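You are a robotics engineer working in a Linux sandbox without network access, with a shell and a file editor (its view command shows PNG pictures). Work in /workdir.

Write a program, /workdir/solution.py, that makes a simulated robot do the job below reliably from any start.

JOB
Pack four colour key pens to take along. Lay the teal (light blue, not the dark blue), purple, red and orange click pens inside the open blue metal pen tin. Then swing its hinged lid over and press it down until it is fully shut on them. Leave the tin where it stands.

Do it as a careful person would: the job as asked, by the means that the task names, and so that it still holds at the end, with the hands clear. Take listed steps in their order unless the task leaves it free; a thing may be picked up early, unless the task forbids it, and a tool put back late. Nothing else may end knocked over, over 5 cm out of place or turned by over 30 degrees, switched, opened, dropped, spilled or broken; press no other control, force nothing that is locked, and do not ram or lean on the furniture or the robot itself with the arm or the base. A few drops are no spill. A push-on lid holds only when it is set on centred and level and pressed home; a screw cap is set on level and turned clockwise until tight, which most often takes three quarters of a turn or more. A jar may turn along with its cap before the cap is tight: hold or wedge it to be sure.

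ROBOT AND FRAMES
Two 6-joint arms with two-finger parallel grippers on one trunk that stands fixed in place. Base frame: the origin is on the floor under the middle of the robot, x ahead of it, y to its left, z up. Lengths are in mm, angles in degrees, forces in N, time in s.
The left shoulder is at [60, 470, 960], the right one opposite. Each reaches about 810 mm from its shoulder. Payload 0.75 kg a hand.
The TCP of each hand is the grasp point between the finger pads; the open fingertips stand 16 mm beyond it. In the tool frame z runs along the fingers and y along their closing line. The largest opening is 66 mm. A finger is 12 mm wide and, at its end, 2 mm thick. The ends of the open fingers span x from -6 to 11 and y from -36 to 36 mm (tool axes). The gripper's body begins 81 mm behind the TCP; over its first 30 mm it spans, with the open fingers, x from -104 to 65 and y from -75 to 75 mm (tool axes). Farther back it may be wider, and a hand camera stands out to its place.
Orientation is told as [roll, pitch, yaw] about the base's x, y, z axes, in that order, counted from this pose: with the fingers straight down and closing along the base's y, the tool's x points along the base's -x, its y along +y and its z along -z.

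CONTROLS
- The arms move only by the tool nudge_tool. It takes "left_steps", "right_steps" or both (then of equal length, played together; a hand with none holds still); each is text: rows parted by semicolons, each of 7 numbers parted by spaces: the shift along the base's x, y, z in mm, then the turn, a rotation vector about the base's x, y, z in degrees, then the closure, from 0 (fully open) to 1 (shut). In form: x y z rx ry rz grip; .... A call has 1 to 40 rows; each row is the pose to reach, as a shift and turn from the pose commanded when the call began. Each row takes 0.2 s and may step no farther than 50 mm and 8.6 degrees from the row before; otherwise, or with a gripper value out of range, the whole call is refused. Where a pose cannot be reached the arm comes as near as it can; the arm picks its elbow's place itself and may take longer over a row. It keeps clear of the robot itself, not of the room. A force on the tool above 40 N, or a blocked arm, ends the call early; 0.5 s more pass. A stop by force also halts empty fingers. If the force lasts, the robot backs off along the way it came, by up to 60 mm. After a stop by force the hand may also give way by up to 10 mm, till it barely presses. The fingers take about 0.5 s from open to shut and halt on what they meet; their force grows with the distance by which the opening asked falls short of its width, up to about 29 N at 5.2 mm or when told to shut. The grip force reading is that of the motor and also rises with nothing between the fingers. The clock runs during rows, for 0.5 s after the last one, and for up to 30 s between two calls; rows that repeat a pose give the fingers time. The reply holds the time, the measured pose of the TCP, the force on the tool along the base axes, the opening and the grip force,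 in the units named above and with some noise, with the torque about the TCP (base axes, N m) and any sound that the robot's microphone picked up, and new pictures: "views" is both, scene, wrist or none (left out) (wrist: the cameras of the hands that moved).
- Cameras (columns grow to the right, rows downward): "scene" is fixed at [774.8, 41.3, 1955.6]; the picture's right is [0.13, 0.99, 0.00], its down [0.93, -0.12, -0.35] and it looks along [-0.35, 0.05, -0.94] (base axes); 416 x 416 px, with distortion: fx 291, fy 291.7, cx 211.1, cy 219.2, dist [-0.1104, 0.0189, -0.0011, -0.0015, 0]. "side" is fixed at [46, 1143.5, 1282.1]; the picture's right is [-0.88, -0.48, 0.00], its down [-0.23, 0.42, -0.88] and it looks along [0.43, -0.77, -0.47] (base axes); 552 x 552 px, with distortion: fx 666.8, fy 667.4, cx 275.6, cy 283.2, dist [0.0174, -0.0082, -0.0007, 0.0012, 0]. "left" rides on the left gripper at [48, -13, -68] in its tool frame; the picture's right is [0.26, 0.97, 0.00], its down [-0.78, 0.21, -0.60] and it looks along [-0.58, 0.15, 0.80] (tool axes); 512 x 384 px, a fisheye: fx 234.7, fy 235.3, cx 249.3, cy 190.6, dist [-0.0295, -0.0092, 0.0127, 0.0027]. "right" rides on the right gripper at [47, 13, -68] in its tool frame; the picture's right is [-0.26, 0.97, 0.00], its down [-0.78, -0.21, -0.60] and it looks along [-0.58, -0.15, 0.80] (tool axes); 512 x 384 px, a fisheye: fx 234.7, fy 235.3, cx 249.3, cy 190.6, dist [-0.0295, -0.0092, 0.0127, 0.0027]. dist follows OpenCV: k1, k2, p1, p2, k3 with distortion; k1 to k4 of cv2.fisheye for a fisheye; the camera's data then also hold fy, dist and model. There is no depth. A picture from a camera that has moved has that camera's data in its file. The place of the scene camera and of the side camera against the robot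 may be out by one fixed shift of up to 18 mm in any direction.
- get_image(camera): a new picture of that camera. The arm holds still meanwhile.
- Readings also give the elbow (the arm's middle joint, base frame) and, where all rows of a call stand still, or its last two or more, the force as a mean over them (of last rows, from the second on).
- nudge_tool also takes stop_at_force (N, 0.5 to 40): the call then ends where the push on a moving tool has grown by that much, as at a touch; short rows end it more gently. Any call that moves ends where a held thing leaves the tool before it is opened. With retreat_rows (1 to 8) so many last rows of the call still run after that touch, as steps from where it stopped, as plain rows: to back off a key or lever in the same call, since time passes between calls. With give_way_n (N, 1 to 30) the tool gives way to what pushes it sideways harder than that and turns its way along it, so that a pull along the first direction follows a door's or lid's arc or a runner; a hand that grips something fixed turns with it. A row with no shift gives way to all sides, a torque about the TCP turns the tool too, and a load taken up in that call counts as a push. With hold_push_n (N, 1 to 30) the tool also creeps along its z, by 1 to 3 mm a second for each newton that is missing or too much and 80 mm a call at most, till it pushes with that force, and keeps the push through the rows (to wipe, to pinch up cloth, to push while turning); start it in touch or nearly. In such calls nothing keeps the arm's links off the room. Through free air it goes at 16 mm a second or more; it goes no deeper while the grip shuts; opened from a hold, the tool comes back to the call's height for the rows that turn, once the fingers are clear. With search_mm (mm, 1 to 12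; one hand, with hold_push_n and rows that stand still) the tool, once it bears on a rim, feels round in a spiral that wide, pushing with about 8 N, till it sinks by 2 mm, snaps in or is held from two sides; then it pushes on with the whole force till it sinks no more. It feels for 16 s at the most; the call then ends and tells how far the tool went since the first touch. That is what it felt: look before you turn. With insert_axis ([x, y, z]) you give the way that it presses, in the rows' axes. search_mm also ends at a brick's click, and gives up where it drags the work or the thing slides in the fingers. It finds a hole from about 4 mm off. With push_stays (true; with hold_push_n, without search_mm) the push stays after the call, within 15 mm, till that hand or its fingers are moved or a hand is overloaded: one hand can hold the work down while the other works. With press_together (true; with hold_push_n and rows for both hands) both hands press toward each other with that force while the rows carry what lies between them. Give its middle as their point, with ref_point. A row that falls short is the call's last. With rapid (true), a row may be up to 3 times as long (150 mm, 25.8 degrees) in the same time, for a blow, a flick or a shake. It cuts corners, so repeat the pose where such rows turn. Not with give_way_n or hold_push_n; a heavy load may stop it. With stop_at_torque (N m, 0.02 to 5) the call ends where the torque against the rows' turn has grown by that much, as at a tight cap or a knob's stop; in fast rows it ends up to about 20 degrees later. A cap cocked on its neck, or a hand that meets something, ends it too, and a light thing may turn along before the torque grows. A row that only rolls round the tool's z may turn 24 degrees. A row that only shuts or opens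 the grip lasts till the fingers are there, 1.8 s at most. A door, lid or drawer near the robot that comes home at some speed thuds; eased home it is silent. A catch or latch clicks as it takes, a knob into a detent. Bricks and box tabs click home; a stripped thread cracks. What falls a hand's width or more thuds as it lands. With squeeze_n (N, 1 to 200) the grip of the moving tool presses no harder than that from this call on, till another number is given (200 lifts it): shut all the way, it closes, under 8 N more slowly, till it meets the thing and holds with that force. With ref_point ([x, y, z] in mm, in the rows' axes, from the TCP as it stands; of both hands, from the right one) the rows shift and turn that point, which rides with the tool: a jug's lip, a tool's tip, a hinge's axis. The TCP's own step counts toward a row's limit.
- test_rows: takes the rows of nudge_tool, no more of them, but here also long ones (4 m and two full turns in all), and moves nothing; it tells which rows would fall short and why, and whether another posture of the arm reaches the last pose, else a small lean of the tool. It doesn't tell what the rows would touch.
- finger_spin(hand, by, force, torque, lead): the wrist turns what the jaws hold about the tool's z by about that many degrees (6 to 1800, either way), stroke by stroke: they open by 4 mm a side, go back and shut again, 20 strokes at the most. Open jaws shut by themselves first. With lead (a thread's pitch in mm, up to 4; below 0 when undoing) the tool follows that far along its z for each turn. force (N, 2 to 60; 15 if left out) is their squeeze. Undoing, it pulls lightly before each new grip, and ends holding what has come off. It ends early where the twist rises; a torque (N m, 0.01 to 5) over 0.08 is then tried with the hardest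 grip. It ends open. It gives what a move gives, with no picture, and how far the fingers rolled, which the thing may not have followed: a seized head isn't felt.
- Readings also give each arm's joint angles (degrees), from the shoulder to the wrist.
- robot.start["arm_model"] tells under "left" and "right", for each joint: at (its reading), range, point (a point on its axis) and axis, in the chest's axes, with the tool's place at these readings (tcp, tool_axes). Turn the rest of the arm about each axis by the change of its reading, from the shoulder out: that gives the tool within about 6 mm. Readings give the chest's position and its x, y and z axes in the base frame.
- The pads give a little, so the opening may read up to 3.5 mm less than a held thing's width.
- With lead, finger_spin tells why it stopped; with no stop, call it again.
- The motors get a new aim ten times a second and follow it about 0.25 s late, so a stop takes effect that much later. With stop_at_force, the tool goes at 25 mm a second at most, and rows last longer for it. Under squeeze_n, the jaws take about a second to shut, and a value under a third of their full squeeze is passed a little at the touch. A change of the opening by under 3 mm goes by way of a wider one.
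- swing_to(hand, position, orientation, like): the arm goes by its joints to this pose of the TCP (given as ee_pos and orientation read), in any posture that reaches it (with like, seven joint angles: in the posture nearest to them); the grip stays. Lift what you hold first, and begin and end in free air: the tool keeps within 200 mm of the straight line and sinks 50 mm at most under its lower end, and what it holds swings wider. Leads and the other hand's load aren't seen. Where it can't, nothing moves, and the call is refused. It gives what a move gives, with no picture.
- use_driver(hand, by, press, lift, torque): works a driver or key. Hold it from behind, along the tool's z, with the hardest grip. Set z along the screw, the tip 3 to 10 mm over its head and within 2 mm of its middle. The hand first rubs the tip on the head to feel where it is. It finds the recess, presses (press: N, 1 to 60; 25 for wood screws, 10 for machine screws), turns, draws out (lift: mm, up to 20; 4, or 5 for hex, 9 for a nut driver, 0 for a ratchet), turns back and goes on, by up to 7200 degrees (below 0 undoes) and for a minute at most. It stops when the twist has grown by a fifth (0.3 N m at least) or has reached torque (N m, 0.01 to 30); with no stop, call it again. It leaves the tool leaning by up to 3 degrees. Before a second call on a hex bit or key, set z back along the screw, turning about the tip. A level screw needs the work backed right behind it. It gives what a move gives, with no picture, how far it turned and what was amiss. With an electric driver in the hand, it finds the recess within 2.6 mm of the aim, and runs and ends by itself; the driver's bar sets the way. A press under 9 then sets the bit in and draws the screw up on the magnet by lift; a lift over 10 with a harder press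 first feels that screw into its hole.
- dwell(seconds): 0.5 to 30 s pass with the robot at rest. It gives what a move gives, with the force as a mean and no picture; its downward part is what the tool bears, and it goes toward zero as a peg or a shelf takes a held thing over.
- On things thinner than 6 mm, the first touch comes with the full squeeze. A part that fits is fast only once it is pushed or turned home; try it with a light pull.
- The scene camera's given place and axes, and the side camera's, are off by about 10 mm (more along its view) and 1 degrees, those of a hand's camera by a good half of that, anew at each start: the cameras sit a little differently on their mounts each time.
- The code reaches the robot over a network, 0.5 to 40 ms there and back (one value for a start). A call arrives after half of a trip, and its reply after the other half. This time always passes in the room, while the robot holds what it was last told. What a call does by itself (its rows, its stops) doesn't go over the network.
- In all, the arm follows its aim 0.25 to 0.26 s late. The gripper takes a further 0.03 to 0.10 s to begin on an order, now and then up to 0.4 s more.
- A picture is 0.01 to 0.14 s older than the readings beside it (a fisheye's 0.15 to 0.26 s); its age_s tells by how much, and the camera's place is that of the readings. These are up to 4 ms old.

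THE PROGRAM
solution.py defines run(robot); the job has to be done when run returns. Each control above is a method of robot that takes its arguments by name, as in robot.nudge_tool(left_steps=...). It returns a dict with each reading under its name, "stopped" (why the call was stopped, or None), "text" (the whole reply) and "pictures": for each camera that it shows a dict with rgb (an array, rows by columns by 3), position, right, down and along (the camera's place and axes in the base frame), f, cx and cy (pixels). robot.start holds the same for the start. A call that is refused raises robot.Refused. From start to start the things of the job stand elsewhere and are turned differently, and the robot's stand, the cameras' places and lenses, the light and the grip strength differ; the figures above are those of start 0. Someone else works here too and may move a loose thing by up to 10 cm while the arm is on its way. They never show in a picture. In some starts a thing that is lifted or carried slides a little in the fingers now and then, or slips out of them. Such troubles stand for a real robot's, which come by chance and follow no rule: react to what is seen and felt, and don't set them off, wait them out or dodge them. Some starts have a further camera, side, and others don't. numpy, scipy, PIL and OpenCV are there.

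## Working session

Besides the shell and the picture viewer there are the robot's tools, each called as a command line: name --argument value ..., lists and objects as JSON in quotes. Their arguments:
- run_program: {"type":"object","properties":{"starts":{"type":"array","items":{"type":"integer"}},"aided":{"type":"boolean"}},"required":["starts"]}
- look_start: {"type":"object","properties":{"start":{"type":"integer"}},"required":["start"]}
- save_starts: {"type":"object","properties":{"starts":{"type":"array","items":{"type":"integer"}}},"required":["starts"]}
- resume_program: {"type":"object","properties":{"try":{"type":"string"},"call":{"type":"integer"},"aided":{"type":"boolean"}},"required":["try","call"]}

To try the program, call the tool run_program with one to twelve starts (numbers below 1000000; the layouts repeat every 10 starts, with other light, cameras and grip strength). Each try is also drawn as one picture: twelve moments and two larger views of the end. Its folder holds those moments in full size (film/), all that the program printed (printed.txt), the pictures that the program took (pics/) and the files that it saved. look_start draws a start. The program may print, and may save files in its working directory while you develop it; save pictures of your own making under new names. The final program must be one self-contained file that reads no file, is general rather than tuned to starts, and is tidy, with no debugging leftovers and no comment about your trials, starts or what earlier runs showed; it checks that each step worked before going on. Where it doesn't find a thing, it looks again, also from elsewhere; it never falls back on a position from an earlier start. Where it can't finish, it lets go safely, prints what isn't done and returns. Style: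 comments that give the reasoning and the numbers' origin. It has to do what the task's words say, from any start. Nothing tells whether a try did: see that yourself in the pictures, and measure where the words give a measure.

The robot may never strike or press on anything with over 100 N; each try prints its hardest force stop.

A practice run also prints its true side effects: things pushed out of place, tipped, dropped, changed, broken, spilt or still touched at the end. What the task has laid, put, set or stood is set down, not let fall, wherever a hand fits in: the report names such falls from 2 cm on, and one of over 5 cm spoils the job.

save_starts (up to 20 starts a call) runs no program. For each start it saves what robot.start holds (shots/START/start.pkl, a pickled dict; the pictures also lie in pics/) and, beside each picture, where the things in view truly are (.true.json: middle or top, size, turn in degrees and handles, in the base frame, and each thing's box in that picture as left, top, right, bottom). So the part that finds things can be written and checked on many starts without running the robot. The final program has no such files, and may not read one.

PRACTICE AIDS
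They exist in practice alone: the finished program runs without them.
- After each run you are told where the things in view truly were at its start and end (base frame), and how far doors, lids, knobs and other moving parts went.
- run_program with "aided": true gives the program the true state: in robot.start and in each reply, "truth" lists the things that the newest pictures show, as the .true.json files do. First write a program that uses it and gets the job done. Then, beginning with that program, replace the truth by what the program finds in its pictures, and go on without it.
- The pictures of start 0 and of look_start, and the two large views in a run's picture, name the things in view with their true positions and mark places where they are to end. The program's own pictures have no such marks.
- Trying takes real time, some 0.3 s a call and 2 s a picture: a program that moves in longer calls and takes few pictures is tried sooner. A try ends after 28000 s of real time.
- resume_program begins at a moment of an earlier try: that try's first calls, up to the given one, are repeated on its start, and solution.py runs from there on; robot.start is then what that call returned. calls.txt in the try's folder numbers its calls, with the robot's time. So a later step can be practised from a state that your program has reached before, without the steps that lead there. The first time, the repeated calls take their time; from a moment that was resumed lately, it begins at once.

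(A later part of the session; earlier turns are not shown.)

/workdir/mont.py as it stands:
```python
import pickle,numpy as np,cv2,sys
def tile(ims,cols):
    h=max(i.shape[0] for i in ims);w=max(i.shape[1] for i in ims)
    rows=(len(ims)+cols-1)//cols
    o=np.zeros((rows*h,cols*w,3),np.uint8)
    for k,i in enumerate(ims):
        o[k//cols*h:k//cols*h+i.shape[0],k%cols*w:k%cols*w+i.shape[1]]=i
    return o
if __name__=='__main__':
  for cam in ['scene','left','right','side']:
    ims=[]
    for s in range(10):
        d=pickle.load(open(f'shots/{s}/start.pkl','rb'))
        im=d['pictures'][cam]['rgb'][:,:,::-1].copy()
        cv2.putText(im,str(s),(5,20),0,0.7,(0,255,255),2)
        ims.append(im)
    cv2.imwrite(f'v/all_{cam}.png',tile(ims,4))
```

```bash
cd /workdir && cat src/40_arm.py src/50_plans.py
```

```text
# ---------------------------------------------------------------- the arm

TCP = Pose(-TIP, np.eye(3))                 # the TCP, from the fingertips
WRIST = 216.0                               # from the fingertips back to the wrist's centre
# With the wrist this far from the shoulder the elbow is nearly straight, and the joints' friction
# alone reads as about 30 N. Stretched further it reads up to 38 N, close to the 40 N stop.
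REACH, STRETCH = 572.0, 20.0
SLACK = 2.5                                 # the shoulder's friction holds it until its command has turned back so far
TRAVEL = DESK + 140                         # the open lid is 102 mm high, and the arm may run 26 mm low


class Trouble(Exception):
    """A step did not go as planned; the text says what was seen or felt."""


def tool_axes(yaw, lean=0.0, roll=0.0):
    """The tool over a level line at this yaw, closing across it, with the camera looking along it.
    Lean tips the wrist forward along the line; roll tips it to the line's right."""
    return turn(yaw * UP) @ turn([roll, 0, 0]) @ turn([0, lean, 0]) @ TOOL_DOWN


class Arm:
    """One arm, steered in true poses of the fingertips."""

    def __init__(self, robot, hand):
        self.robot, self.hand, self.chain = robot, hand, Chain(robot.start, hand)
        self._note(robot.start)
        self.command, self.closure, self.holding = self.read, 0.0, False
        self.lag = np.zeros(6)              # shift and turn that the soft joints lose on the way down
        self.slack = 0.0                    # what is added to the shoulder's command on the way up
        self.clicked = False
        self.calibration = Calibration(self.chain, self.read.inverse() @ camera_pose(robot.start["pictures"][hand]))

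    def _note(self, reply):
        axes = Rotation.from_euler("xyz", reply[self.hand + "_orientation"], degrees=True).as_matrix() @ TOOL_DOWN
        self.read = Pose(reply[self.hand + "_ee_pos"], axes) @ TCP.inverse()
        self.q = self._solve(self.read, np.array(reply[self.hand + "_joint angles"])[self.chain.used])
        self.opening = reply[self.hand + "_gripper_width"]

    def _solve(self, read, q):
        """The joint readings are rounded too coarsely for a camera, so they are fitted to the pose."""
        solved = self.chain.solve(read, q)
        return q if solved is None else solved

    @property
    def pose(self):
        return self.calibration.tips(self.q)

    def overreach(self, pose):
        return np.linalg.norm(pose.p - WRIST * pose.R[:, 2] - self.chain.shoulder) - REACH

    def within_reach(self, pose):
        """The pose with the wrist tipped toward the shoulder as far as is needed."""
        axis = np.cross(heading(yaw_of(pose.p - self.chain.shoulder)), UP)
        for _ in range(4):
            pose = Pose(pose.p, turn(np.degrees(max(self.overreach(pose), 0) / WRIST) * axis) @ pose.R)
        return pose

    def joints(self, pose, margin=0.0):
        """Motor angles for a pose with the elbow up; None if a joint comes within the margin of its limit."""
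        q, shoulder = self.chain.at.copy(), self.chain.shoulder
        now, axes, _ = self.chain.forward(q)
        q[0] += axes[0] @ UP * wrap(yaw_of(pose.p - shoulder) - yaw_of(now.p - shoulder))
        now, axes, _ = self.chain.forward(q)
        q[5] += axes[5] @ rotvec(pose.R @ now.R.T)
        q = self.calibration.joints_for(pose, q)
        if q is None:
            return None
        q[5] = wrap(q[5])
        low, high = self.chain.limits.T
        return q if np.all((q > low + margin) & (q < high - margin)) else None

    def can_reach(self, *poses):
        return all(self.overreach(pose) < STRETCH and self.joints(pose, margin=4.0) is not None for pose in poses)

    def _play(self, poses, rest):
        """One call through these read poses; returns whether it ran to its end."""
        origin = self.command @ TCP
        rows = [np.r_[(pose @ TCP).p - origin.p, rotvec(pose.R @ origin.R.T), self.closure]
                for pose in poses + poses[-1:] * rest]
        steps = ";".join(" ".join(f"{number:.3f}" for number in row) for row in rows)
        reply = self.robot.nudge_tool(**{self.hand + "_steps": steps}, views="none")
        self._note(reply)
        self.clicked |= "click" in reply["text"]
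        self.command, self.slack = (self.read, 0.0) if reply["stopped"] else (poses[-1], self.slack)
        # The pads give by up to 3.5 mm on a 10 mm pen; with much less between them they are empty.
        if self.holding and self.opening < 4.0:
            self.holding = False
            raise Trouble("the pen left the fingers")
        return not reply["stopped"]

    def _raised(self, pose, angle):
        """The pose, turned upward about the shoulder."""
        shoulder = self.chain.shoulder
        R = turn(angle * np.cross(heading(yaw_of(pose.p - WRIST * pose.R[:, 2] - shoulder)), UP))
        return Pose(shoulder - R @ shoulder, R) @ pose

    def move(self, pose, step=28.0, rest=1):
        """Go straight to a pose, by so many mm a row. The tool turns as the joints would take it,
        which keeps the last joint off its limit."""
        goal = self.joints(pose)
        if goal is None:
            raise Trouble("a pose was out of reach")
        end = self.chain.forward(goal)[0].p + self.lag[:3]
        stalls = 0
        while stalls < 3:
            start, q = self._raised(self.command, -self.slack), self.q
            skew = rotvec(start.R @ self.chain.forward(q)[0].R.T)

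            def at(t):
                axes = self.chain.forward(q + t * (goal - q))[0].R
                return Pose(start.p + t * (end - start.p), turn(skew + t * (self.lag[3:] - skew)) @ axes)

            probes = [at(t) for t in np.linspace(0, 1, 9)]
            angle = 8 * max(np.linalg.norm(rotvec(b.R @ a.R.T)) for a, b in zip(probes, probes[1:]))
            count = int(max(np.linalg.norm(end - start.p) / step, angle / 7.0)) + 1
            # Without a first row that takes up the shoulder's slack, a lift would begin 10 mm sideways.
            slack = self.slack if abs(goal[1] - q[1]) < 0.3 else SLACK * (goal[1] < q[1])
            poses = [self._raised(at(k / count), slack) for k in range(int(slack == self.slack), count + 1)]
            self.slack = slack
            # 20 rows turn by 140 degrees at most, so that their rotation vectors stay unambiguous.
            if all(self._play(poses[k:k + 20], rest * (k + 20 >= len(poses))) for k in range(0, len(poses), 20)):
                return
            # Friction alone can set the force stop off, so go on for as long as the arm gains ground.
            stalls += np.abs(goal - self.q).max() > np.abs(goal - q).max() - 1.0
        raise Trouble("force stops kept the arm from going on")

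    def rise(self, height=TRAVEL):
        pose = self.pose
        if pose.p[2] < height - 10:
            self.move(self.within_reach(pose.shifted((height - pose.p[2]) * UP)), step=20)

    def miss(self, pose):
        now = self.pose
        return np.r_[pose.p - now.p, rotvec(pose.R @ now.R.T)]

    def lower(self, pose, direction, heights):
        """Come down on a pose in stages, learning the lag from each. While the arm keeps going
        down its friction stays the same, so the next stage ends within about 1 mm."""
        for stage, height in enumerate(heights):
            aim = pose.shifted(height * direction)
            self.move(aim, step=np.clip(np.linalg.norm(aim.p - self.pose.p) / 4, 4, 20), rest=2)
            miss = self.miss(aim)
            if stage > 0 and miss[2] < -10:
                raise Trouble("the fingers met something on the way down")
            self.lag += miss

    def grip(self, opening):
        self.closure, self.holding = 1 - opening / FULL_OPENING, False
        # A stop by force halts the fingers too, but it also takes the load off them.
        if not self._play([self.command], rest=2):
            self._play([self.command], rest=2)

    def look(self):
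        """A picture from the hand camera, once the arm is at rest: it is up to 0.26 s old."""
        self._note(self.robot.dwell(seconds=0.5))
        picture = self.robot.get_image(camera=self.hand)["pictures"][self.hand]
        read = camera_pose(picture) @ self.calibration.given_mount.inverse()
        view = View(picture, self._solve(read, self.q), self.opening)
        view.pose = self.calibration.camera(view.q)
        return view


# ---------------------------------------------------------------- plans

PAD = np.array([2.5, 0.0, 0.0])             # middle of the fingertips' edge, which spans x from -3 to 8
APPROACH_OPENING = 30.0                     # 10 mm of play on each side; the camera still sees the whole pen
RELEASE_OPENING = 13.0
NEAR = 25.0                                 # height of the last look before a grasp
LAYING_LEAN = 21                            # with more lean the rail finds no way past the open lid


def pinch_depth(R):
    """How far a pen's axis lies behind the fingertips when they pinch it and reach what it lies on."""
    return (PEN_RADIUS - 5.5 * abs(R[2, 0]) - 6.5 * abs(R[2, 1])) / -R[2, 2]


def shortfall(have, want):
    return max(0.0, 1 - have / want) ** 2


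class Grasp:
    """A way to pick a pen up: where along it, the tool's heading, lean and roll, and the slant of
    the way up, which leads out from under the open lid."""

    def __init__(self, station, flip, lean, roll, slant=0.0):
        self.station, self.flip, self.lean, self.roll, self.slant = station, flip, lean, roll, slant

    def pose(self, pen):
        R = tool_axes(pen.yaw + self.flip, self.lean, self.roll)
        return Pose(pen.middle + self.station * pen.along + pinch_depth(R) * R[:, 2] - R @ PAD, R)

    def direction(self, pen):
        """The way up from the pen, in the plane between the fingers."""
        return -tool_axes(pen.yaw + self.flip, 0, self.roll)[:, 2]

    def way(self, arm, pen, tin):
        """The poses at the pen, just over it and at travel height."""
        at = self.pose(pen)
        near = at.shifted(NEAR * self.direction(pen))
        return at, near, arm.within_reach(near.shifted((TRAVEL - near.p[2]) * (UP + self.slant * tin.frame.R[:, 1])))


def clearance(way, pen, tin):
    """How far the hand stays from the tin on a grasp's way, and the lifted pen from the lid.
    A pen may lie close to the lid to begin with, so its distance counts double."""
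    hand, held = hand_points(APPROACH_OPENING), way[0].inward(pen.points())
    room = np.inf
    for low, high, part in [(0, 1, 0.0)] + [(1, 2, part) for part in np.linspace(0, 0.7, 6)]:
        hand_there, pen_there = ((1 - part) * way[low].outward(p) + part * way[high].outward(p) for p in (hand, held))
        room = min(room, tin.distance(hand_there), 2 * tin.lid_distance(pen_there))
    return room


def cluttered(view, pen, station):
    """The share of the two places where the fingers land that is seen to be other than bare desk."""
    spots = grid(pen.middle + station * pen.along - 3 * UP, pen.along, np.cross(UP, pen.along),
                 np.arange(-10.0, 11, 2), np.r_[-22:-10:2.0, 12:24:2.0])
    return float(view.sample((~is_wood(view.rgb) * view.usable).astype(np.float32), spots).mean())


def plan_grasp(arm, pen, tin, view=None):
    """The most upright grasp near the pen's middle that is within reach and keeps clear of the tin."""
    stations = {station: ((station - 3) / 35) ** 2 + 0.7 * (station < CLIP[1] + 8) for station in range(-47, 46, 10)}
    if view is not None:
        stations = {station: cost + 10 * cluttered(view, pen, station) for station, cost in stations.items()}
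    # With the camera on the shoulder's side, the last joint is near the middle of its range.
    outward = yaw_of(pen.middle - arm.chain.shoulder)
    flips = {flip: 0.2 * (wrap(pen.yaw + flip - outward) / 180) ** 2 for flip in (0, 180)}
    options = [(stations[station] + flips[flip] + (lean / 22) ** 2 + 2 * (abs(lean) > LAYING_LEAN) + (roll / 13) ** 2,
                station, flip, lean, roll)
               for station in stations for flip in flips for lean in range(-28, 29, 7) for roll in range(-24, 25, 4)]
    hand, best, least = hand_points(APPROACH_OPENING), None, np.inf
    for cost, *numbers in sorted(options):
        if cost >= least:
            break
        at = Grasp(*numbers).pose(pen)
        stretch = max(arm.overreach(at), 0) / STRETCH
        if stretch > 1 or cost + 4 * stretch + 30 * shortfall(tin.distance(at.outward(hand)), 16) >= least:
            continue
        for slant in (0.0, 0.3, 0.6):
            grasp = Grasp(*numbers, slant)
            way = grasp.way(arm, pen, tin)
            total = cost + 4 * stretch + slant + 30 * shortfall(clearance(way, pen, tin), 16)
            if total < least and arm.can_reach(way[0], way[2]):
                best, least = grasp, total
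    return best, least


class Hold:
    """A pen in the fingers: its middle in the tool's axes, and the tool's lean that keeps it level."""

    def __init__(self, middle, lean):
        self.middle, self.lean = middle, lean

    def outline(self):
        """Points around the pen in the tool's axes, with room for its clip and a small slide."""
        return self.middle + box_points(np.array([[-90.0, 90], [-8, 8], [-6, 6]])) @ tool_axes(0, self.lean)

    def pose(self, tin, flip, lane, roll):
        """The pen on the tin's floor, along it and so far toward the hinge; roll tips the wrist away from
        the lid. The lower fingertip stays 3 mm off the floor even when open, or it would drag the tin."""
        R = tool_axes(tin.yaw + flip, self.lean, -roll if flip else roll)
        pose = Pose(tin.frame.outward([0, lane, FLOOR + PEN_RADIUS]) - R @ self.middle, R)
        lowest = pose.outward(np.r_[finger_points(RELEASE_OPENING, 1), finger_points(RELEASE_OPENING, -1)])[:, 2].min()
        return pose.shifted(max(0, DESK + FLOOR + 3 - lowest) * UP)


def plan_lanes(arm, hold, tin):
    """The tool's heading over the tin, and the roll for each lane that the hand fits into.
    The wedge-shaped fingers must pass the rim, and the 154 mm wide rail the open lid."""
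    hand, plans = hand_points(RELEASE_OPENING), []
    for flip in (0, 180):
        rolls = [roll for roll in range(0, 25, 3) if arm.can_reach(hold.pose(tin, flip, 0, roll))]
        lanes = {}
        for lane in range(-20, 21):
            rooms = []
            for roll in rolls:
                points = hold.pose(tin, flip, lane, roll).outward(hand)
                rooms.append((min(tin.wall_distance(points), tin.lid_distance(points) / 2, 5) - roll / 30, roll))
            if rooms and max(rooms)[0] > 1.5:
                lanes[lane] = max(rooms)[1]
        twist = abs(wrap(tin.yaw + flip - yaw_of(tin.frame.p - arm.chain.shoulder)))
        plans.append((len(lanes) - twist / 45, flip, lanes))
    _, flip, lanes = max(plans)
    if not lanes:
        raise Trouble("the hand does not fit into the tin")
    return flip, lanes


def lane_cost(lane, packed):
    """By how many mm a pen laid in this lane would crowd the others. The opening fingers push pens
    18 mm away. Toward the hinge these roll off, so the tin is filled from there; the front finger
    overhangs, pins a pen to the floor and drags the tin along, as does a row that meets the wall."""
    cost, counts = -0.1 * lane, {1: 0, -1: 0}
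    for ends in packed.values():
        offsets = ends[:, 1] - lane
        side = 1 if offsets.mean() > 0 else -1
        counts[side] += 1
        cost += max(0, 11 - (abs(offsets.mean()) + (side * offsets).min()) / 2)
        cost += 0.4 * max(0, 18 + offsets.mean()) * (side < 0)
    return cost + sum(max(0, side * lane + 18 + 10.5 * count - 5 - INSIDE_HALF[1]) for side, count in counts.items() if count)
```

```bash
cd /workdir && cat src/60_job.py; cat devtail.py; cat dev.py
```

```text
# ---------------------------------------------------------------- the job

# Poses for the first round of pictures: distance from the shoulder's axis, bearing from the tin
# (away from the robot's middle), height over the desk, outward tilt and spin. They cover what the
# arm can reach and turn every joint, so that the calibration can tell the joints' offsets apart.
SURVEY = [(430, 0, 225, -10, 0), (430, 25, 225, -15, 0), (370, 45, 215, -15, 0), (470, 30, 175, 0, 70),
          (600, 15, 175, 20, 140), (600, 0, 165, 20, 60), (470, 15, 175, 0, -70), (520, -10, 185, -5, -20)]
LID_UPRIGHT = 92.0                          # the hinge holds the lid anywhere above about 75 degrees


class Job:
    def __init__(self, robot):
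        self.robot, self.arm, self.side, self.tin = robot, None, 0, None
        self.pens = {}                      # colour: where that pen was last seen on the desk
        self.packed = {}                    # colour: the pen's two ends in the tin's axes

    # ------------------------------------------------------------ looking

    def see(self):
        view = self.arm.look()
        hide_fingers(view, self.arm.calibration.mount())
        return view

    def look_at(self, point, yaw, height=TRAVEL):
        """A picture with the point 12 degrees ahead of the tool's axis, where the fingers hide nothing."""
        arm = self.arm
        if abs(wrap(yaw - yaw_of(point - arm.chain.shoulder))) > 140:
            yaw += 180
        pose = Pose([point[0], point[1], height], tool_axes(yaw, 6))
        for _ in range(3):
            pose = arm.within_reach(pose)
            eye, ray = (pose @ arm.calibration.mount()).p, pose.R @ turn([0, -12, 0])[:, 2]
            pose = pose.shifted((point - eye - ray * (point[2] - eye[2]) / ray[2]) * [1, 1, 0])
        if not arm.holding:
            arm.closure = 0.0
        arm.move(arm.within_reach(pose), rest=3)
        return self.see()

    def facing(self, yaw, point):
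        """Of a line's two headings, the one that points away from the shoulder."""
        return yaw + 180 * (abs(wrap(yaw - yaw_of(point - self.arm.chain.shoulder))) > 90)

    def glimpse_tin(self, arms):
        """The tin's place to some centimetres, from the first camera that shows it within reach."""
        pictures = self.robot.start["pictures"]
        for swing in (0, 25, 25):
            if swing:
                # A hand may be hiding it: swing both outward and look again.
                for side, arm in arms.items():
                    foot, R = arm.chain.shoulder, turn(side * swing * UP)
                    arm.move(Pose(foot - R @ foot, R) @ arm.pose)
                pictures = {name: self.robot.get_image(camera=name)["pictures"][name] for name in pictures}
            for name in sorted(pictures, key=("scene", "side", "left", "right").index):
                for middle in blue_patches(View(pictures[name])):
                    if middle[0] > 150 and np.linalg.norm((middle - arms[np.sign(middle[1])].chain.shoulder)[:2]) < 800:
                        return middle
        raise Trouble("no camera shows the tin")

    def survey(self):
        """Choose the arm on the tin's side, calibrate it over the desk, and find the tin and the pens."""
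        arms = {1: Arm(self.robot, "left"), -1: Arm(self.robot, "right")}
        around = self.glimpse_tin(arms)
        side = self.side = np.sign(around[1])
        arm = self.arm = arms[side]
        views = []
        for distance, bearing, height, tilt, spin in SURVEY:
            yaw = yaw_of(around - arm.chain.shoulder) + side * bearing
            place = arm.chain.shoulder * [1, 1, 0] + distance * heading(yaw) + (DESK + height) * UP
            arm.move(Pose(place, turn(yaw * UP) @ turn([0, -tilt, 0]) @ tool_axes(side * spin)), rest=3)
            views.append(arm.look())
        agreeing = arm.calibration.fit(views, finger_corners(views, arm.calibration.given_mount))
        for view in views:
            hide_fingers(view, arm.calibration.mount())
        self.tin = find_tin(views, around)
        dbg("calibration", agreeing, "tin", self.tin.numbers, self.tin.agreement)
        for colour in COLOURS:
            seen = [pen for pen in (self.spot(view, colour) for view in views) if pen]
            if seen:
                self.pens[colour] = max(seen, key=lambda pen: pen.quality - 0.1 * pen.pixel)

    def spot(self, view, colour, least=0.55):
        """The pen of this colour on the desk, if the picture shows it."""
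        for pen in find_pens(view, colour, DESK + PEN_RADIUS):
            if pen.quality > least and not self.tin.holds(pen.middle):
                return pen
        return None

    def sight_tin(self, view):
        """Bring the tin's place and its lid's angle up to date; False if the picture does not show it."""
        tin = refine_tin([view], self.tin, free_lid=True)
        if tin.agreement < 0.9:
            others = [find_tin([view], patch, (LID_OPEN, LID_UPRIGHT)) for patch in blue_patches(view)[:2]]
            tin = max([tin] + others, key=lambda tin: tin.agreement)
        dbg("  tin", tin.numbers - self.tin.numbers, "%.2f" % tin.agreement)
        if tin.agreement > 0.7:
            self.tin = refine_tin([view], tin.with_lid(LID_OPEN)) if tin.lid > LID_OPEN - 4 else tin
        return tin.agreement > 0.7

    def look_at_tin(self, hold=None):
        """A picture from right over the tin, which may have been moved. A held pen is turned askew,
        since it would otherwise hide a whole wall."""
        skew = 35 if hold else 0
        for attempt in range(5):
            before = self.tin
            yaw = self.facing(before.yaw, before.frame.p)
            yaw += skew * np.sign(wrap(yaw_of(before.frame.p - self.arm.chain.shoulder) - yaw))
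            view = self.look_at(before.frame.outward([0, 0, 15]), yaw, TRAVEL + (20 if attempt < 2 else 110))
            if hold:
                view.usable = view.usable * (1 - view.covered(self.arm.pose.outward(hold.outline())))
            if not self.sight_tin(view):
                skew += 45
            elif np.linalg.norm(self.tin.frame.p - before.frame.p) < 20 and abs(wrap(self.tin.yaw - before.yaw)) < 15:
                return view
        raise Trouble("the tin was not seen")

    def inspect(self):
        """Note which pens lie in the tin, and where."""
        view = self.look_at_tin()
        self.packed = {}
        for colour in COLOURS:
            for pen in find_pens(view, colour, DESK + FLOOR + PEN_RADIUS, view.covered(self.tin.mouth()))[:1]:
                ends = self.tin.frame.inward(pen.points()[[0, -1]])
                dbg("   ", colour, ends[:, :2].ravel(), "q %.2f" % pen.quality)
                if pen.quality > 0.55 and np.all(abs(ends[:, :2]) < INSIDE_HALF + 3):
                    self.packed[colour] = ends

    def locate(self, colour):
        """A picture from over the pen, and the pen in it. If it is not where it was, look all over the desk."""
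        foot = self.arm.chain.shoulder * [1, 1, 0] + DESK * UP
        places = [(foot + distance * heading(self.side * bearing), self.side * bearing + spin)
                  for distance, spin in ((360, 0), (600, 70)) for bearing in (-15, 15, 45, 70)]
        places.append((self.tin.frame.outward([0, 90, 0]), self.tin.yaw - 90))
        last = self.pens.pop(colour, None)
        if last:
            places.sort(key=lambda place: np.linalg.norm(place[0] - last.middle))
            places.insert(0, (last.middle, last.yaw + 90))
        while last or places:
            if last:
                view = self.look_at(last.middle, self.facing(last.yaw, last.middle))
                pen = self.spot(view, colour)
                if pen and np.linalg.norm(pen.middle - last.middle) < 30:
                    self.pens[colour] = pen
                    return pen, view
                last = pen
            else:
                last = self.spot(self.look_at(*places.pop(0), TRAVEL + 80), colour)
                dbg("  searched", last and last.middle)
        raise Trouble("the pen was not found")

    # ------------------------------------------------------------ pens

    def pick(self, colour):
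        arm = self.arm
        pen, view = self.locate(colour)
        grasp, cost = plan_grasp(arm, pen, self.tin, view)
        if cost > 9 and self.tin.lid > LID_UPRIGHT + 10:
            if plan_grasp(arm, pen, self.tin.with_lid(LID_UPRIGHT), view)[1] < cost - 3:
                self.swing_lid(LID_UPRIGHT)
                arm.rise()
                self.look_at_tin()
                pen, view = self.locate(colour)
                grasp, cost = plan_grasp(arm, pen, self.tin, view)
        if grasp is None:
            raise Trouble("no grasp reaches the pen")
        dbg(colour, pen.middle, "q %.2f" % pen.quality, list(vars(grasp).values()), "cost %.1f" % cost)
        at, near, over = grasp.way(arm, pen, self.tin)
        arm.closure = 1 - APPROACH_OPENING / FULL_OPENING
        arm.move(over)
        arm.lower(near, (over.p - near.p) / (over.p[2] - near.p[2]), (35, 0))
        seen = self.spot(self.see(), colour, 0.4)
        if seen:
            dbg("  near", seen.middle - pen.middle, "%.1f q %.2f" % (wrap(seen.yaw - pen.yaw), seen.quality))
        if not seen or np.linalg.norm(seen.middle - pen.middle) > 12 or abs(wrap(seen.yaw - pen.yaw)) > 8:
            arm.move(over, step=20)
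            self.pens[colour] = seen or pen
            raise Trouble("the pen was no longer where it had been seen")
        at, near, over = grasp.way(arm, seen, self.tin)
        arm.lower(at, grasp.direction(seen), (10,))
        arm.move(at.shifted(-1 * grasp.direction(seen)), step=4, rest=2)
        arm.grip(0)
        dbg("  shut", arm.opening, at.R.T @ arm.miss(at)[:3])
        arm.holding = 4 < arm.opening < 16
        middle = at.inward(seen.middle + (seen.along @ arm.miss(at)[:3]) * seen.along)
        if not arm.holding:
            arm.grip(APPROACH_OPENING)
        arm.move(near, step=8)
        dbg("  lifted", arm.opening, arm.miss(near))
        arm.move(over, step=20)
        if not arm.holding:
            raise Trouble("the fingers did not close on one pen")
        return Hold(middle, grasp.lean)

    def lay(self, hold):
        arm = self.arm
        self.look_at_tin(hold)
        for _ in range(2):
            if self.tin.lid < LID_OPEN:
                self.open_lid(hold)
                self.look_at_tin(hold)
        tin = self.tin
        flip, lanes = plan_lanes(arm, hold, tin)
        lane = min(lanes, key=lambda lane: lane_cost(lane, self.packed))
        pose = hold.pose(tin, flip, lane, lanes[lane])
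        arm.move(arm.within_reach(pose.shifted((TRAVEL - pose.p[2]) * UP)))
        arm.lower(pose, UP, (70, 42, 26, 12))
        for height in (5, 0):
            arm.move(pose.shifted(height * UP), step=3, rest=2)
            miss = arm.miss(pose.shifted(height * UP))
            dbg("  lane", lane, lanes[lane], (min(lanes), max(lanes)), "room %.1f" % lane_cost(lane, self.packed), "down", height, tin.frame.R.T @ miss[:3])
            if miss[2] < -2.5:
                # It rests on other pens. They would be squeezed out sideways if it went on pressing.
                arm.move(arm.pose)
                break
        arm.grip(RELEASE_OPENING)
        arm.move(pose.shifted(35 * UP), step=5)
        dbg("  out", tin.frame.R.T @ arm.miss(pose.shifted(35 * UP))[:3])
        arm.rise()

    # ------------------------------------------------------------ the lid

    def lid_pose(self, angle, gap=0.0):
        """The fingertips' narrow sides so far off the lid's outer face, 62 mm from the hinge."""
        tin = self.tin
        yaw = self.facing(tin.yaw - 90, tin.frame.p)
        backward = heading(yaw) @ tin.frame.R[:, 1]
        R = tool_axes(yaw, backward * np.interp(angle, [60, 110], [0, 15]))
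        point = tin.frame.outward(HINGE + turn([-angle, 0, 0]) @ [0, -62, LID_HIGH[2] + gap + 5.5 * np.sin(np.radians(angle))])
        return self.arm.within_reach(Pose(point - R @ PAD, R))

    def swing_lid(self, to):
        """Push the lid over from behind. The fingers stand apart, so that the tin does not turn."""
        arm, start = self.arm, self.lid_pose(self.tin.lid, 24)
        arm.closure = 1 - 36 / FULL_OPENING
        arm.move(arm.within_reach(start.shifted((TRAVEL - start.p[2]) * UP)))
        arm.lower(start, UP, (25, 0))
        for angle in np.linspace(self.tin.lid, to, int((self.tin.lid - to) / 18) + 2):
            arm.move(self.lid_pose(angle), step=5)
            dbg("  lid %.0f" % angle, self.tin.frame.R.T @ arm.miss(self.lid_pose(angle))[:3])
        if to > 75:
            arm.move(self.lid_pose(to, 15), step=5)
            self.tin = self.tin.with_lid(to)

    def open_lid(self, hold):
        """Push the lid back to its stop with the side of a finger, 75 mm over the desk."""
        arm, tin = self.arm, self.tin
        flip = 180 * (self.facing(tin.yaw, tin.frame.p) != tin.yaw)
        start, end = (hold.pose(tin, flip, y, 21).shifted(66 * UP) for y in (8, 57))
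        arm.move(arm.within_reach(start.shifted((TRAVEL - start.p[2]) * UP)))
        arm.lower(start, UP, (25, 0))
        arm.move(arm.within_reach(end), step=4)
        dbg("  opened", tin.frame.R.T @ arm.miss(end)[:3])
        arm.move(start, step=10)
        arm.rise()
        self.tin = tin.with_lid(LID_OPEN)

    def shut_lid(self):
        arm = self.arm
        self.swing_lid(25)
        arm.clicked = False
        shut = self.lid_pose(0)
        arm.lower(shut, UP, (18, 10))
        inward = -heading(yaw_of(shut.p - arm.chain.shoulder))
        for depth in (1, 4, 8, 14, 20):
            arm.move(shut.shifted(depth * (0.4 * inward - UP)), step=3, rest=2)
            dbg("  press", depth, self.tin.frame.R.T @ arm.miss(shut)[:3], arm.clicked)
            if (arm.clicked or depth >= 8) and arm.miss(shut)[2] > -2.5:
                break
        arm.move(shut.shifted(30 * UP), step=8)
        arm.rise()

    def recover(self):
        arm = self.arm
        if arm.holding:
            return
        if arm.opening < RELEASE_OPENING:
            arm.grip(RELEASE_OPENING)
        arm.rise()


def run(robot):
    job = Job(robot)
    job.survey()
    for _ in range(9):
        missing = [colour for colour in COLOURS if colour not in job.packed]
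        if not missing:
            break
        try:
            job.lay(job.pick(missing[0]))
        except Trouble as trouble:
            print(f"{missing[0]} pen: {trouble}")
            job.recover()
        job.inspect()
    job.shut_lid()


# ==== development wrapper ====
import pickle as _pk, time as _tm, traceback as _tb
class _Log:
    def __init__(s, robot):
        s._r = robot; s.start = robot.start; s.Refused = robot.Refused; s.log = [("start", {}, robot.start)]
    def __getattr__(s, n):
        f = getattr(s._r, n)
        def g(**k):
            r = f(**k); s.log.append((n, k, r))
            if r.get("stopped"): print("   [stop]", len(s.log) - 1, r["stopped"][:90])
            for line in r.get("text", "").split("\n"):
                if "sound" in line or "heard" in line: dbg("   [sound]", len(s.log) - 1, line)
            return r
        return g
_run = run
def run(robot):
    L = _Log(robot); t = _tm.time()
    globals()["_L"] = L
    try: _run(L)
    finally:
        _pk.dump(L.log, open("log.pkl", "wb"))
        print("real %.0f s cpu %.0f s calls %d" % (_tm.time() - t, _tm.process_time(), len(L.log)))
_Job = Job
class Job(_Job):
    def __init__(s, robot):
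        _Job.__init__(s, robot); globals()["_J"] = s
_run2 = run
def run(robot):
    try: _run2(robot)
    finally:
        if "_J" in globals() and _J.arm: _pk.dump(_J.arm.calibration.x, open("cal.pkl", "wb"))
np.set_printoptions(precision=1, suppress=True, linewidth=200)
def dbg(*a):
    with open("dbg.txt", "a") as f: _print("[%d]" % (len(_L.log) - 1), *a, file=f)
_print = print
def print(*a): dbg("PRINT", *a); _print(*a)
import glob,pickle,sys,time,os
exec(''.join(open(f).read() for f in sorted(glob.glob('/workdir/src/*.py'))))
from mont import tile
np.set_printoptions(precision=1,suppress=True,linewidth=200)
def readpose(r,h):
    R=Rotation.from_euler('xyz',r[h+'_orientation'],degrees=True).as_matrix()@TOOL_DOWN
    return Pose(r[h+'_ee_pos'],R)@Pose(TIP,np.eye(3))
def load(d):
    log=pickle.load(open(d+'/log.pkl','rb'));s=log[0][2]
    h='left' if any('left_steps' in l[1] for l in log) else 'right'
    ch=Chain(s,h);gm=readpose(s,h).inverse()@camera_pose(s['pictures'][h])
    views=[];last=s
    for k,(n,a,r) in enumerate(log[1:],1):
        if h+'_ee_pos' in r: last=r
        if h in r.get('pictures',{}):
            p=r['pictures'][h]
            q=ch.solve(camera_pose(p)@gm.inverse(),np.array(last[h+'_joint angles'])[ch.used])
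            v=View(p,q,last[h+'_gripper_width']);v.k=k;v.truth=r.get('truth');views.append(v)
    return log,h,ch,gm,views
def u8(a,g=1.0): return (255*np.clip(a/255.,0,1)**g).astype(np.uint8)[...,::-1].copy()
def load4(s):
    log,h,ch,gm,views=load(f'runs/004_start{s}')
    cal=Calibration(ch,gm);cal.x=pickle.load(open('cal004.pkl','rb'))[s]
    for v in views: v.pose=cal.camera(v.q)
    return log,h,cal,views
def gauge(s): return Pose(*pickle.load(open('gauge004.pkl','rb'))[s])
def pics(d,sel,g=.7,cols=3,scale=1):
    log=pickle.load(open(d+'/log.pkl','rb'))
    P=[(k,l[2]['pictures']) for k,l in enumerate(log) if k and l[2].get('pictures')]
    ims=[]
    for i in sel:
        k,p=P[i];im=u8(np.array(list(p.values())[0]['rgb'],float),g)
        if scale!=1: im=cv2.resize(im,None,fx=scale,fy=scale,interpolation=cv2.INTER_AREA)
        cv2.putText(im,'%d (call %d)'%(i,k),(5,20),0,0.6,(0,255,255),2);ims.append(im)
    cv2.imwrite('/workdir/v/a.png',tile(ims,cols));return len(P)
def loadrun(d):
    log,h,ch,gm,views=load(d)
    cal=Calibration(ch,gm)
    if os.path.exists(d+'/cal.pkl'): cal.x=pickle.load(open(d+'/cal.pkl','rb'))
    else:
        cal.fit(views[:8],finger_corners(views[:8],gm));pickle.dump(cal.x,open(d+'/cal.pkl','wb'))
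    for v in views: v.pose=cal.camera(v.q);hide_fingers(v,cal.mount())
    return log,h,cal,views
def draw_tin(v,tin,im,S=1):
    def line(P,c):
        P=np.concatenate([np.linspace(a,b,12) for a,b in zip(P,P[1:])])
        cv2.polylines(im,[np.round(((v.pixels(P)+.5)*S-.5)*16).astype(np.int32)],False,c,1,cv2.LINE_AA,4)
    body,lid=tin.solids();n=len(body)//2
    line(np.r_[body[n:],body[n:n+1]],(0,255,255))
    for a,b in [(0,1),(2,3),(4,5),(6,7),(0,2),(1,3),(4,6),(5,7),(0,4),(1,5),(2,6),(3,7)]: line(lid[[a,b]],(0,255,0))
    return line
dbg=print
def mkview(e):
    v=View.__new__(View);v.rgb=e['rgb'].astype(np.float32)*e['gain'];v.usable=e['usable'].astype(np.float32)
    v.lens=Lens.__new__(Lens);v.lens.f,v.lens.c,v.lens.k=e['lens'];v.lens.fisheye=True;v.pose=Pose(*e['pose']);v.opening=e['opening'];return v
```

```bash
cd /workdir && cat coll3.py; cat t17.py; cat rel.py; cat sm.py; cat build.sh; cat runs/021_start210/dbg.txt | head -70
```

```text
"""inspect-type views with the tin fitted and (aided) the pens' true places in my frame"""
from dev import *
from sm import things
import re
out=[]
for d in sorted(glob.glob('runs/0*_start*')):
    n=int(d[5:8])
    if n<8 or not os.path.exists(d+'/log.pkl') or not os.path.exists(d+'/cal.pkl') or not os.path.exists(d+'/dbg.txt'): continue
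    try: log,h,cal,views=loadrun(d)
    except Exception as e: print(d,e);continue
    txt=open(d+'/dbg.txt').read()
    m=re.search(r'calibration (\d+) tin \[([^\]]*)\]',txt)
    if not m or int(m.group(1))<100: continue
    gain=white_balance(load(d)[4][:8],cal.given_mount)
    tin=Tin(*map(float,m.group(2).split()))
    ks=set(int(x) for x in re.findall(r'\[(\d+)\]   tin ',txt))
    for v in views:
        if v.k in ks:
            t=refine_tin([v],tin)
            if t.agreement>.8: tin=t
        pens={}
        if v.truth:
            T=things({'truth':v.truth})
            if 'pen tin' in T:
                x=T['pen tin'];F=Pose(np.r_[x.get('centre',x.get('top'))[:2],760],turn(x['yaw']*UP))
                for c in COLOURS:
                    p=T.get(c+' click pen')
                    if p: pens[c]=(tin.frame.outward(F.inward(p['centre'])),p['yaw']-x['yaw']+tin.yaw,p['tilt'])
        if v.k>24:
            out.append(dict(d=d,gain=gain,k=v.k,rgb=v.rgb.astype(np.uint8),usable=v.usable>0,lens=(v.lens.f,v.lens.c,v.lens.k),pose=(v.pose.p,v.pose.R),tips=(cal.tips(v.q).p,cal.tips(v.q).R),tin=tin.numbers,pens=pens,opening=v.opening,attin=v.k in ks))
pickle.dump(out,open('views3.pkl','wb'));print(len(out))
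from dev import *
import dev
E=pickle.load(open('views3.pkl','rb'))
cols=sys.argv[1].split(',')
for th in map(float,sys.argv[2:] or ['0.33']):
  dev.TEAL=th
  for c in cols:
    IN=[];OUT=[];FP=[];ERR=[]
    for i,e in enumerate(E):
        if e['opening']<12 or c not in e['pens']: continue
        v=mkview(e);tin=Tin(*e['tin']);m,yaw,_=e['pens'][c];true=Pen(m,yaw)
        vis=v.sample(v.usable*(1-v.covered(tin.solids()[1])),true.points()[None]).mean()
        intin=tin.holds(m)
        if intin and not e['attin']: continue
        ps=find_pens(v,c,tin,m[2])
        ok=[p for p in ps if np.linalg.norm(p.middle-m)<14 and abs(wrap(p.yaw-yaw))<10]
        FP+=[(p.quality,i) for p in ps if np.linalg.norm(p.middle-m)>30]
        if vis>.85 and v.pixel_size(m)<1.6:
            (IN if intin else OUT).append((ok[0].quality if ok else 0,i))
            if ok: ERR.append(np.r_[turn(-yaw*UP)@(ok[0].middle-m),wrap(ok[0].yaw-yaw)])
    f=lambda L:' '.join('%.2f@%d'%x for x in L)
    print(th,c,'in',len(IN),f(sorted(IN)[:5]),'| desk',len(OUT),f(sorted(OUT)[:6]),'| false',f(sorted(FP)[::-1][:4]),'| err',np.std(ERR,0))
import sys
from dev import *
from sm import things
for pat in sys.argv[1:]:
  for d in sorted(glob.glob('runs/%s_*'%pat)):
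    if not os.path.exists(d+'/log.pkl'): continue
    log=pickle.load(open(d+'/log.pkl','rb'))
    h='left' if any('left_steps' in l[1] for l in log) else 'right'
    for k in range(2,len(log)):
        a,b=log[k-1][2],log[k][2]
        if h+'_gripper_width' not in a or h+'_gripper_width' not in b: continue
        if not (a[h+'_gripper_width']<10 and 11<b[h+'_gripper_width']<22): continue
        A,B=things(a),things(b)
        if 'pen tin' not in A or 'pen tin' not in B: continue
        x=A['pen tin'];F=Pose(np.r_[x.get('centre',x.get('top'))[:2],760],turn(x['yaw']*UP))
        dt=F.inward(np.r_[B['pen tin'].get('centre',B['pen tin'].get('top'))[:2],760])
        P=[]
        for c in COLOURS:
            n=c+' click pen'
            if n in A and n in B:
                p,q=F.inward(A[n]['centre']),F.inward(B[n]['centre'])
                if abs(p[0])<60 and abs(p[1])<40: P.append((p,q,A[n]['tilt'],B[n]['tilt']))
        if len(P)<2: continue
        held=P[-1][0]
        print(d[5:].replace('_start','/'),k,'dt %.1f'%(b['time']-a['time']),'op %.0f'%b[h+'_gripper_width'],'lane %.0f z %.0f'%(held[1],held[2]),'tin %.0f'%dt[1],'|',' '.join('%.0f>%.0f(%d>%d)'%(p[1]-held[1],q[1]-held[1],t0,t1) for p,q,t0,t1 in sorted(P,key=lambda p:p[0][1])))
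"""one line per try: what truly happened"""
import sys
from dev import *
def things(r):
    T={}
    for x in r.get('truth') or []:
        if x['name'] not in T or 'centre' in x: T[x['name']]=x
    return T
def events(d,verbose=False):
    log,h,ch,gm,views=load(d);last={};ev=[];tin0=None;hold=None
    cal=Calibration(ch,gm)
    if os.path.exists(d+'/cal.pkl'): cal.x=pickle.load(open(d+'/cal.pkl','rb'))
    for k,(n,a,r) in enumerate(log):
        T=things(r)
        if h+'_ee_pos' in r:
            op=r[h+'_gripper_width'];rp=readpose(r,h);q=ch.solve(rp,np.array(r[h+'_joint angles'])[ch.used]);tp=cal.tips(q) if q is not None else rp
        for nm,x in T.items():
            if nm=='pen tin': v=np.r_[x.get('centre',x.get('top'))[:2],0,x['yaw']]
            elif nm.endswith('click pen'): v=np.r_[x['centre'],x['yaw']]
            else: continue
            if nm in last:
                dv=v-last[nm];dv[3]=wrap(dv[3])
                if nm=='pen tin' and np.abs(dv).max()>1.5: ev.append('%d tin%s'%(k,dv[[0,1,3]].astype(int)))
                if nm!='pen tin' and v[2]<767 and np.linalg.norm(dv[:3])>12 and np.linalg.norm(v[:3]-tp.p)>30 or (nm!='pen tin' and dv[2]<-25 and v[2]<790 and np.linalg.norm(v[:3]-tp.p)>60): ev.append('%d **%s %s'%(k,nm[:-10],dv))
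            last[nm]=v
    return ev
if __name__=='__main__':
    for d in sorted(glob.glob('runs/%s_*'%sys.argv[1])):
        if not os.path.exists(d+'/log.pkl'): continue
        txt=open(d+'/dbg.txt').read().split('\n') if os.path.exists(d+'/dbg.txt') else []
        rooms=[l.split('lane ')[1].split()[0]+'/'+l.split('room ')[1].split()[0] for l in txt if ' down 5' in l]
        print(d[5:],' '.join(rooms),'|',' '.join(events(d)))
cd /workdir; cat src/*.py devtail.py > solution.py; python3 -c "import solution"
[24] calibration 2079 tin [554.3 503.7  58.  115. ] 0.9866483
[27] teal [314.8 697.6 765. ] q 0.75 [3, 180, 0, 0, 0.0] cost 0.0
[32]   near [ 0.3 -0.1  0. ] -1.4 q 0.95
[35]   shut 8.5 [-0.3  0.2 -0.4]
[36]   lifted 8.5 [ 0.5  0.1 -1.5 -0.3  0.3 -0.1]
[40]   tin [0.5 0.5 0.2 0. ] 0.98
[46]   lane 18 24 (-16, 18) room -1.8 down 5 [-0.2  0.3 -0.1]
[47]   lane 18 24 (-16, 18) room -1.8 down 0 [ 0.2 -0.  -0.2]
[49]   out [ 1.  -2.2  3.5]
[53]   tin [-0.1 -0.6  0.   0.4] 0.98
[53]     teal [ 72.3  22.8 -72.7  21.4] q 0.98
[56] purple [711.3 511.  765. ] q 0.99 [23, 0, 14, 16, 0.0] cost 2.3
[62]   near [-0.4 -2.3  0. ] -0.1 q 0.99
[65]   shut 8.5 [-0.3 -2.   1. ]
[66]   lifted 8.5 [-4.3  3.2 -3.   0.1  0.8 -0. ]
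[70]   tin [ 0.2 -0.2  0.   0.4] 0.97
[77]   lane 10 18 (-14, 18) room -1.0 down 5 [-1.5  0.5 -0.8]
[78]   lane 10 18 (-14, 18) room -1.0 down 0 [-1.2  0.4 -1.5]
[80]   out [-0.4 -2.1  2.1]
[85]   tin [ 0.   0.1 -0.3  0. ] 0.98
[85]     teal [ 72.2  29.6 -72.5  19.6] q 0.98
[85]     purple [ 75.    9.  -69.9  11.9] q 0.99
[88] red [422.3 555.9 765. ] q 1.00 [3, 180, -7, 0, 0.3] cost 0.4
[93]   near [ 1.2 -0.2 -0. ] -0.4 q 1.00
[96]   shut 8.8 [ 2.4 -1.3 -1.1]
[97]   lifted 8.8 [-3.3 -0.7 -2.3 -0.3  0.9  0.1]
[101]   tin [0.  0.  0.4 0. ] 0.97
[107]   lane -2 9 (-16, 18) room 0.2 down 5 [ 1.5 -2.2  0.9]
[108]   lane -2 9 (-16, 18) room 0.2 down 0 [ 0.5 -0.8 -3.6]
[111]   out [ 0.9 -2.8  3.1]
[115]   tin [ 0.  -0.2 -0.2  0.4] 0.98
[115]     teal [ 72.1  30.1 -72.5  20.1] q 0.99
[115]     purple [ 74.7  13.8 -70.3  12.1] q 1.00
[115]     red [ 72.3 -12.5 -72.5  -6.5] q 0.99
[118] orange [628.  329.5 765. ] q 0.98 [3, 0, -7, 0, 0.0] cost 0.1
[123]   near [ 0.8 -0.8 -0. ] -0.0 q 0.58
[126]   shut 8.9 [ 0.9 -0.9 -0.3]
[127]   lifted 8.9 [ 1.  -0.7  5.  -0.4 -0.1 -0.1]
[131]   tin [0.2 0.6 0.2 0. ] 0.97
[137]   lane 2 9 (-16, 18) room 4.9 down 5 [0.3 0.1 0.4]
[138]   lane 2 9 (-16, 18) room 4.9 down 0 [-0.4 -0.6  1.1]
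[140]   out [ 1.2 -3.3  4.3]
[144]   tin [-2.1  0.8 -0.   0.8] 0.98
[144]     teal [ 71.4  33.6 -73.5  26.6] q 0.98
[144]     purple [ 75.1  19.2 -69.9  17.8] q 0.99
[144]     red [ 71.1 -25.6 -73.8 -18.9] q 0.98
[144]     orange [-72.7   0.3  72.3   4. ] q 0.92
[148]   lid 115 [ 1.6 -2.9  4.6]
[149]   lid 100 [ 1.9 -2.9  4.3]
[150]   lid 85 [ 1.3 -2.3  5.1]
[151]   lid 70 [ 1.7 -3.4  4.7]
[152]   lid 55 [ 1.5 -2.7  5.8]
[153]   lid 40 [ 2.2 -3.4  5.3]
[154]   lid 25 [ 2.6 -4.9  5.7]
[157]    [sound] 157 heard: click
[157]   press 1 [-1.7  3.5 -2.5] True
[158]   press 4 [-1.5  3.2 -0.5] True
[160] PRINT real 534 s cpu 37 s calls 161
```

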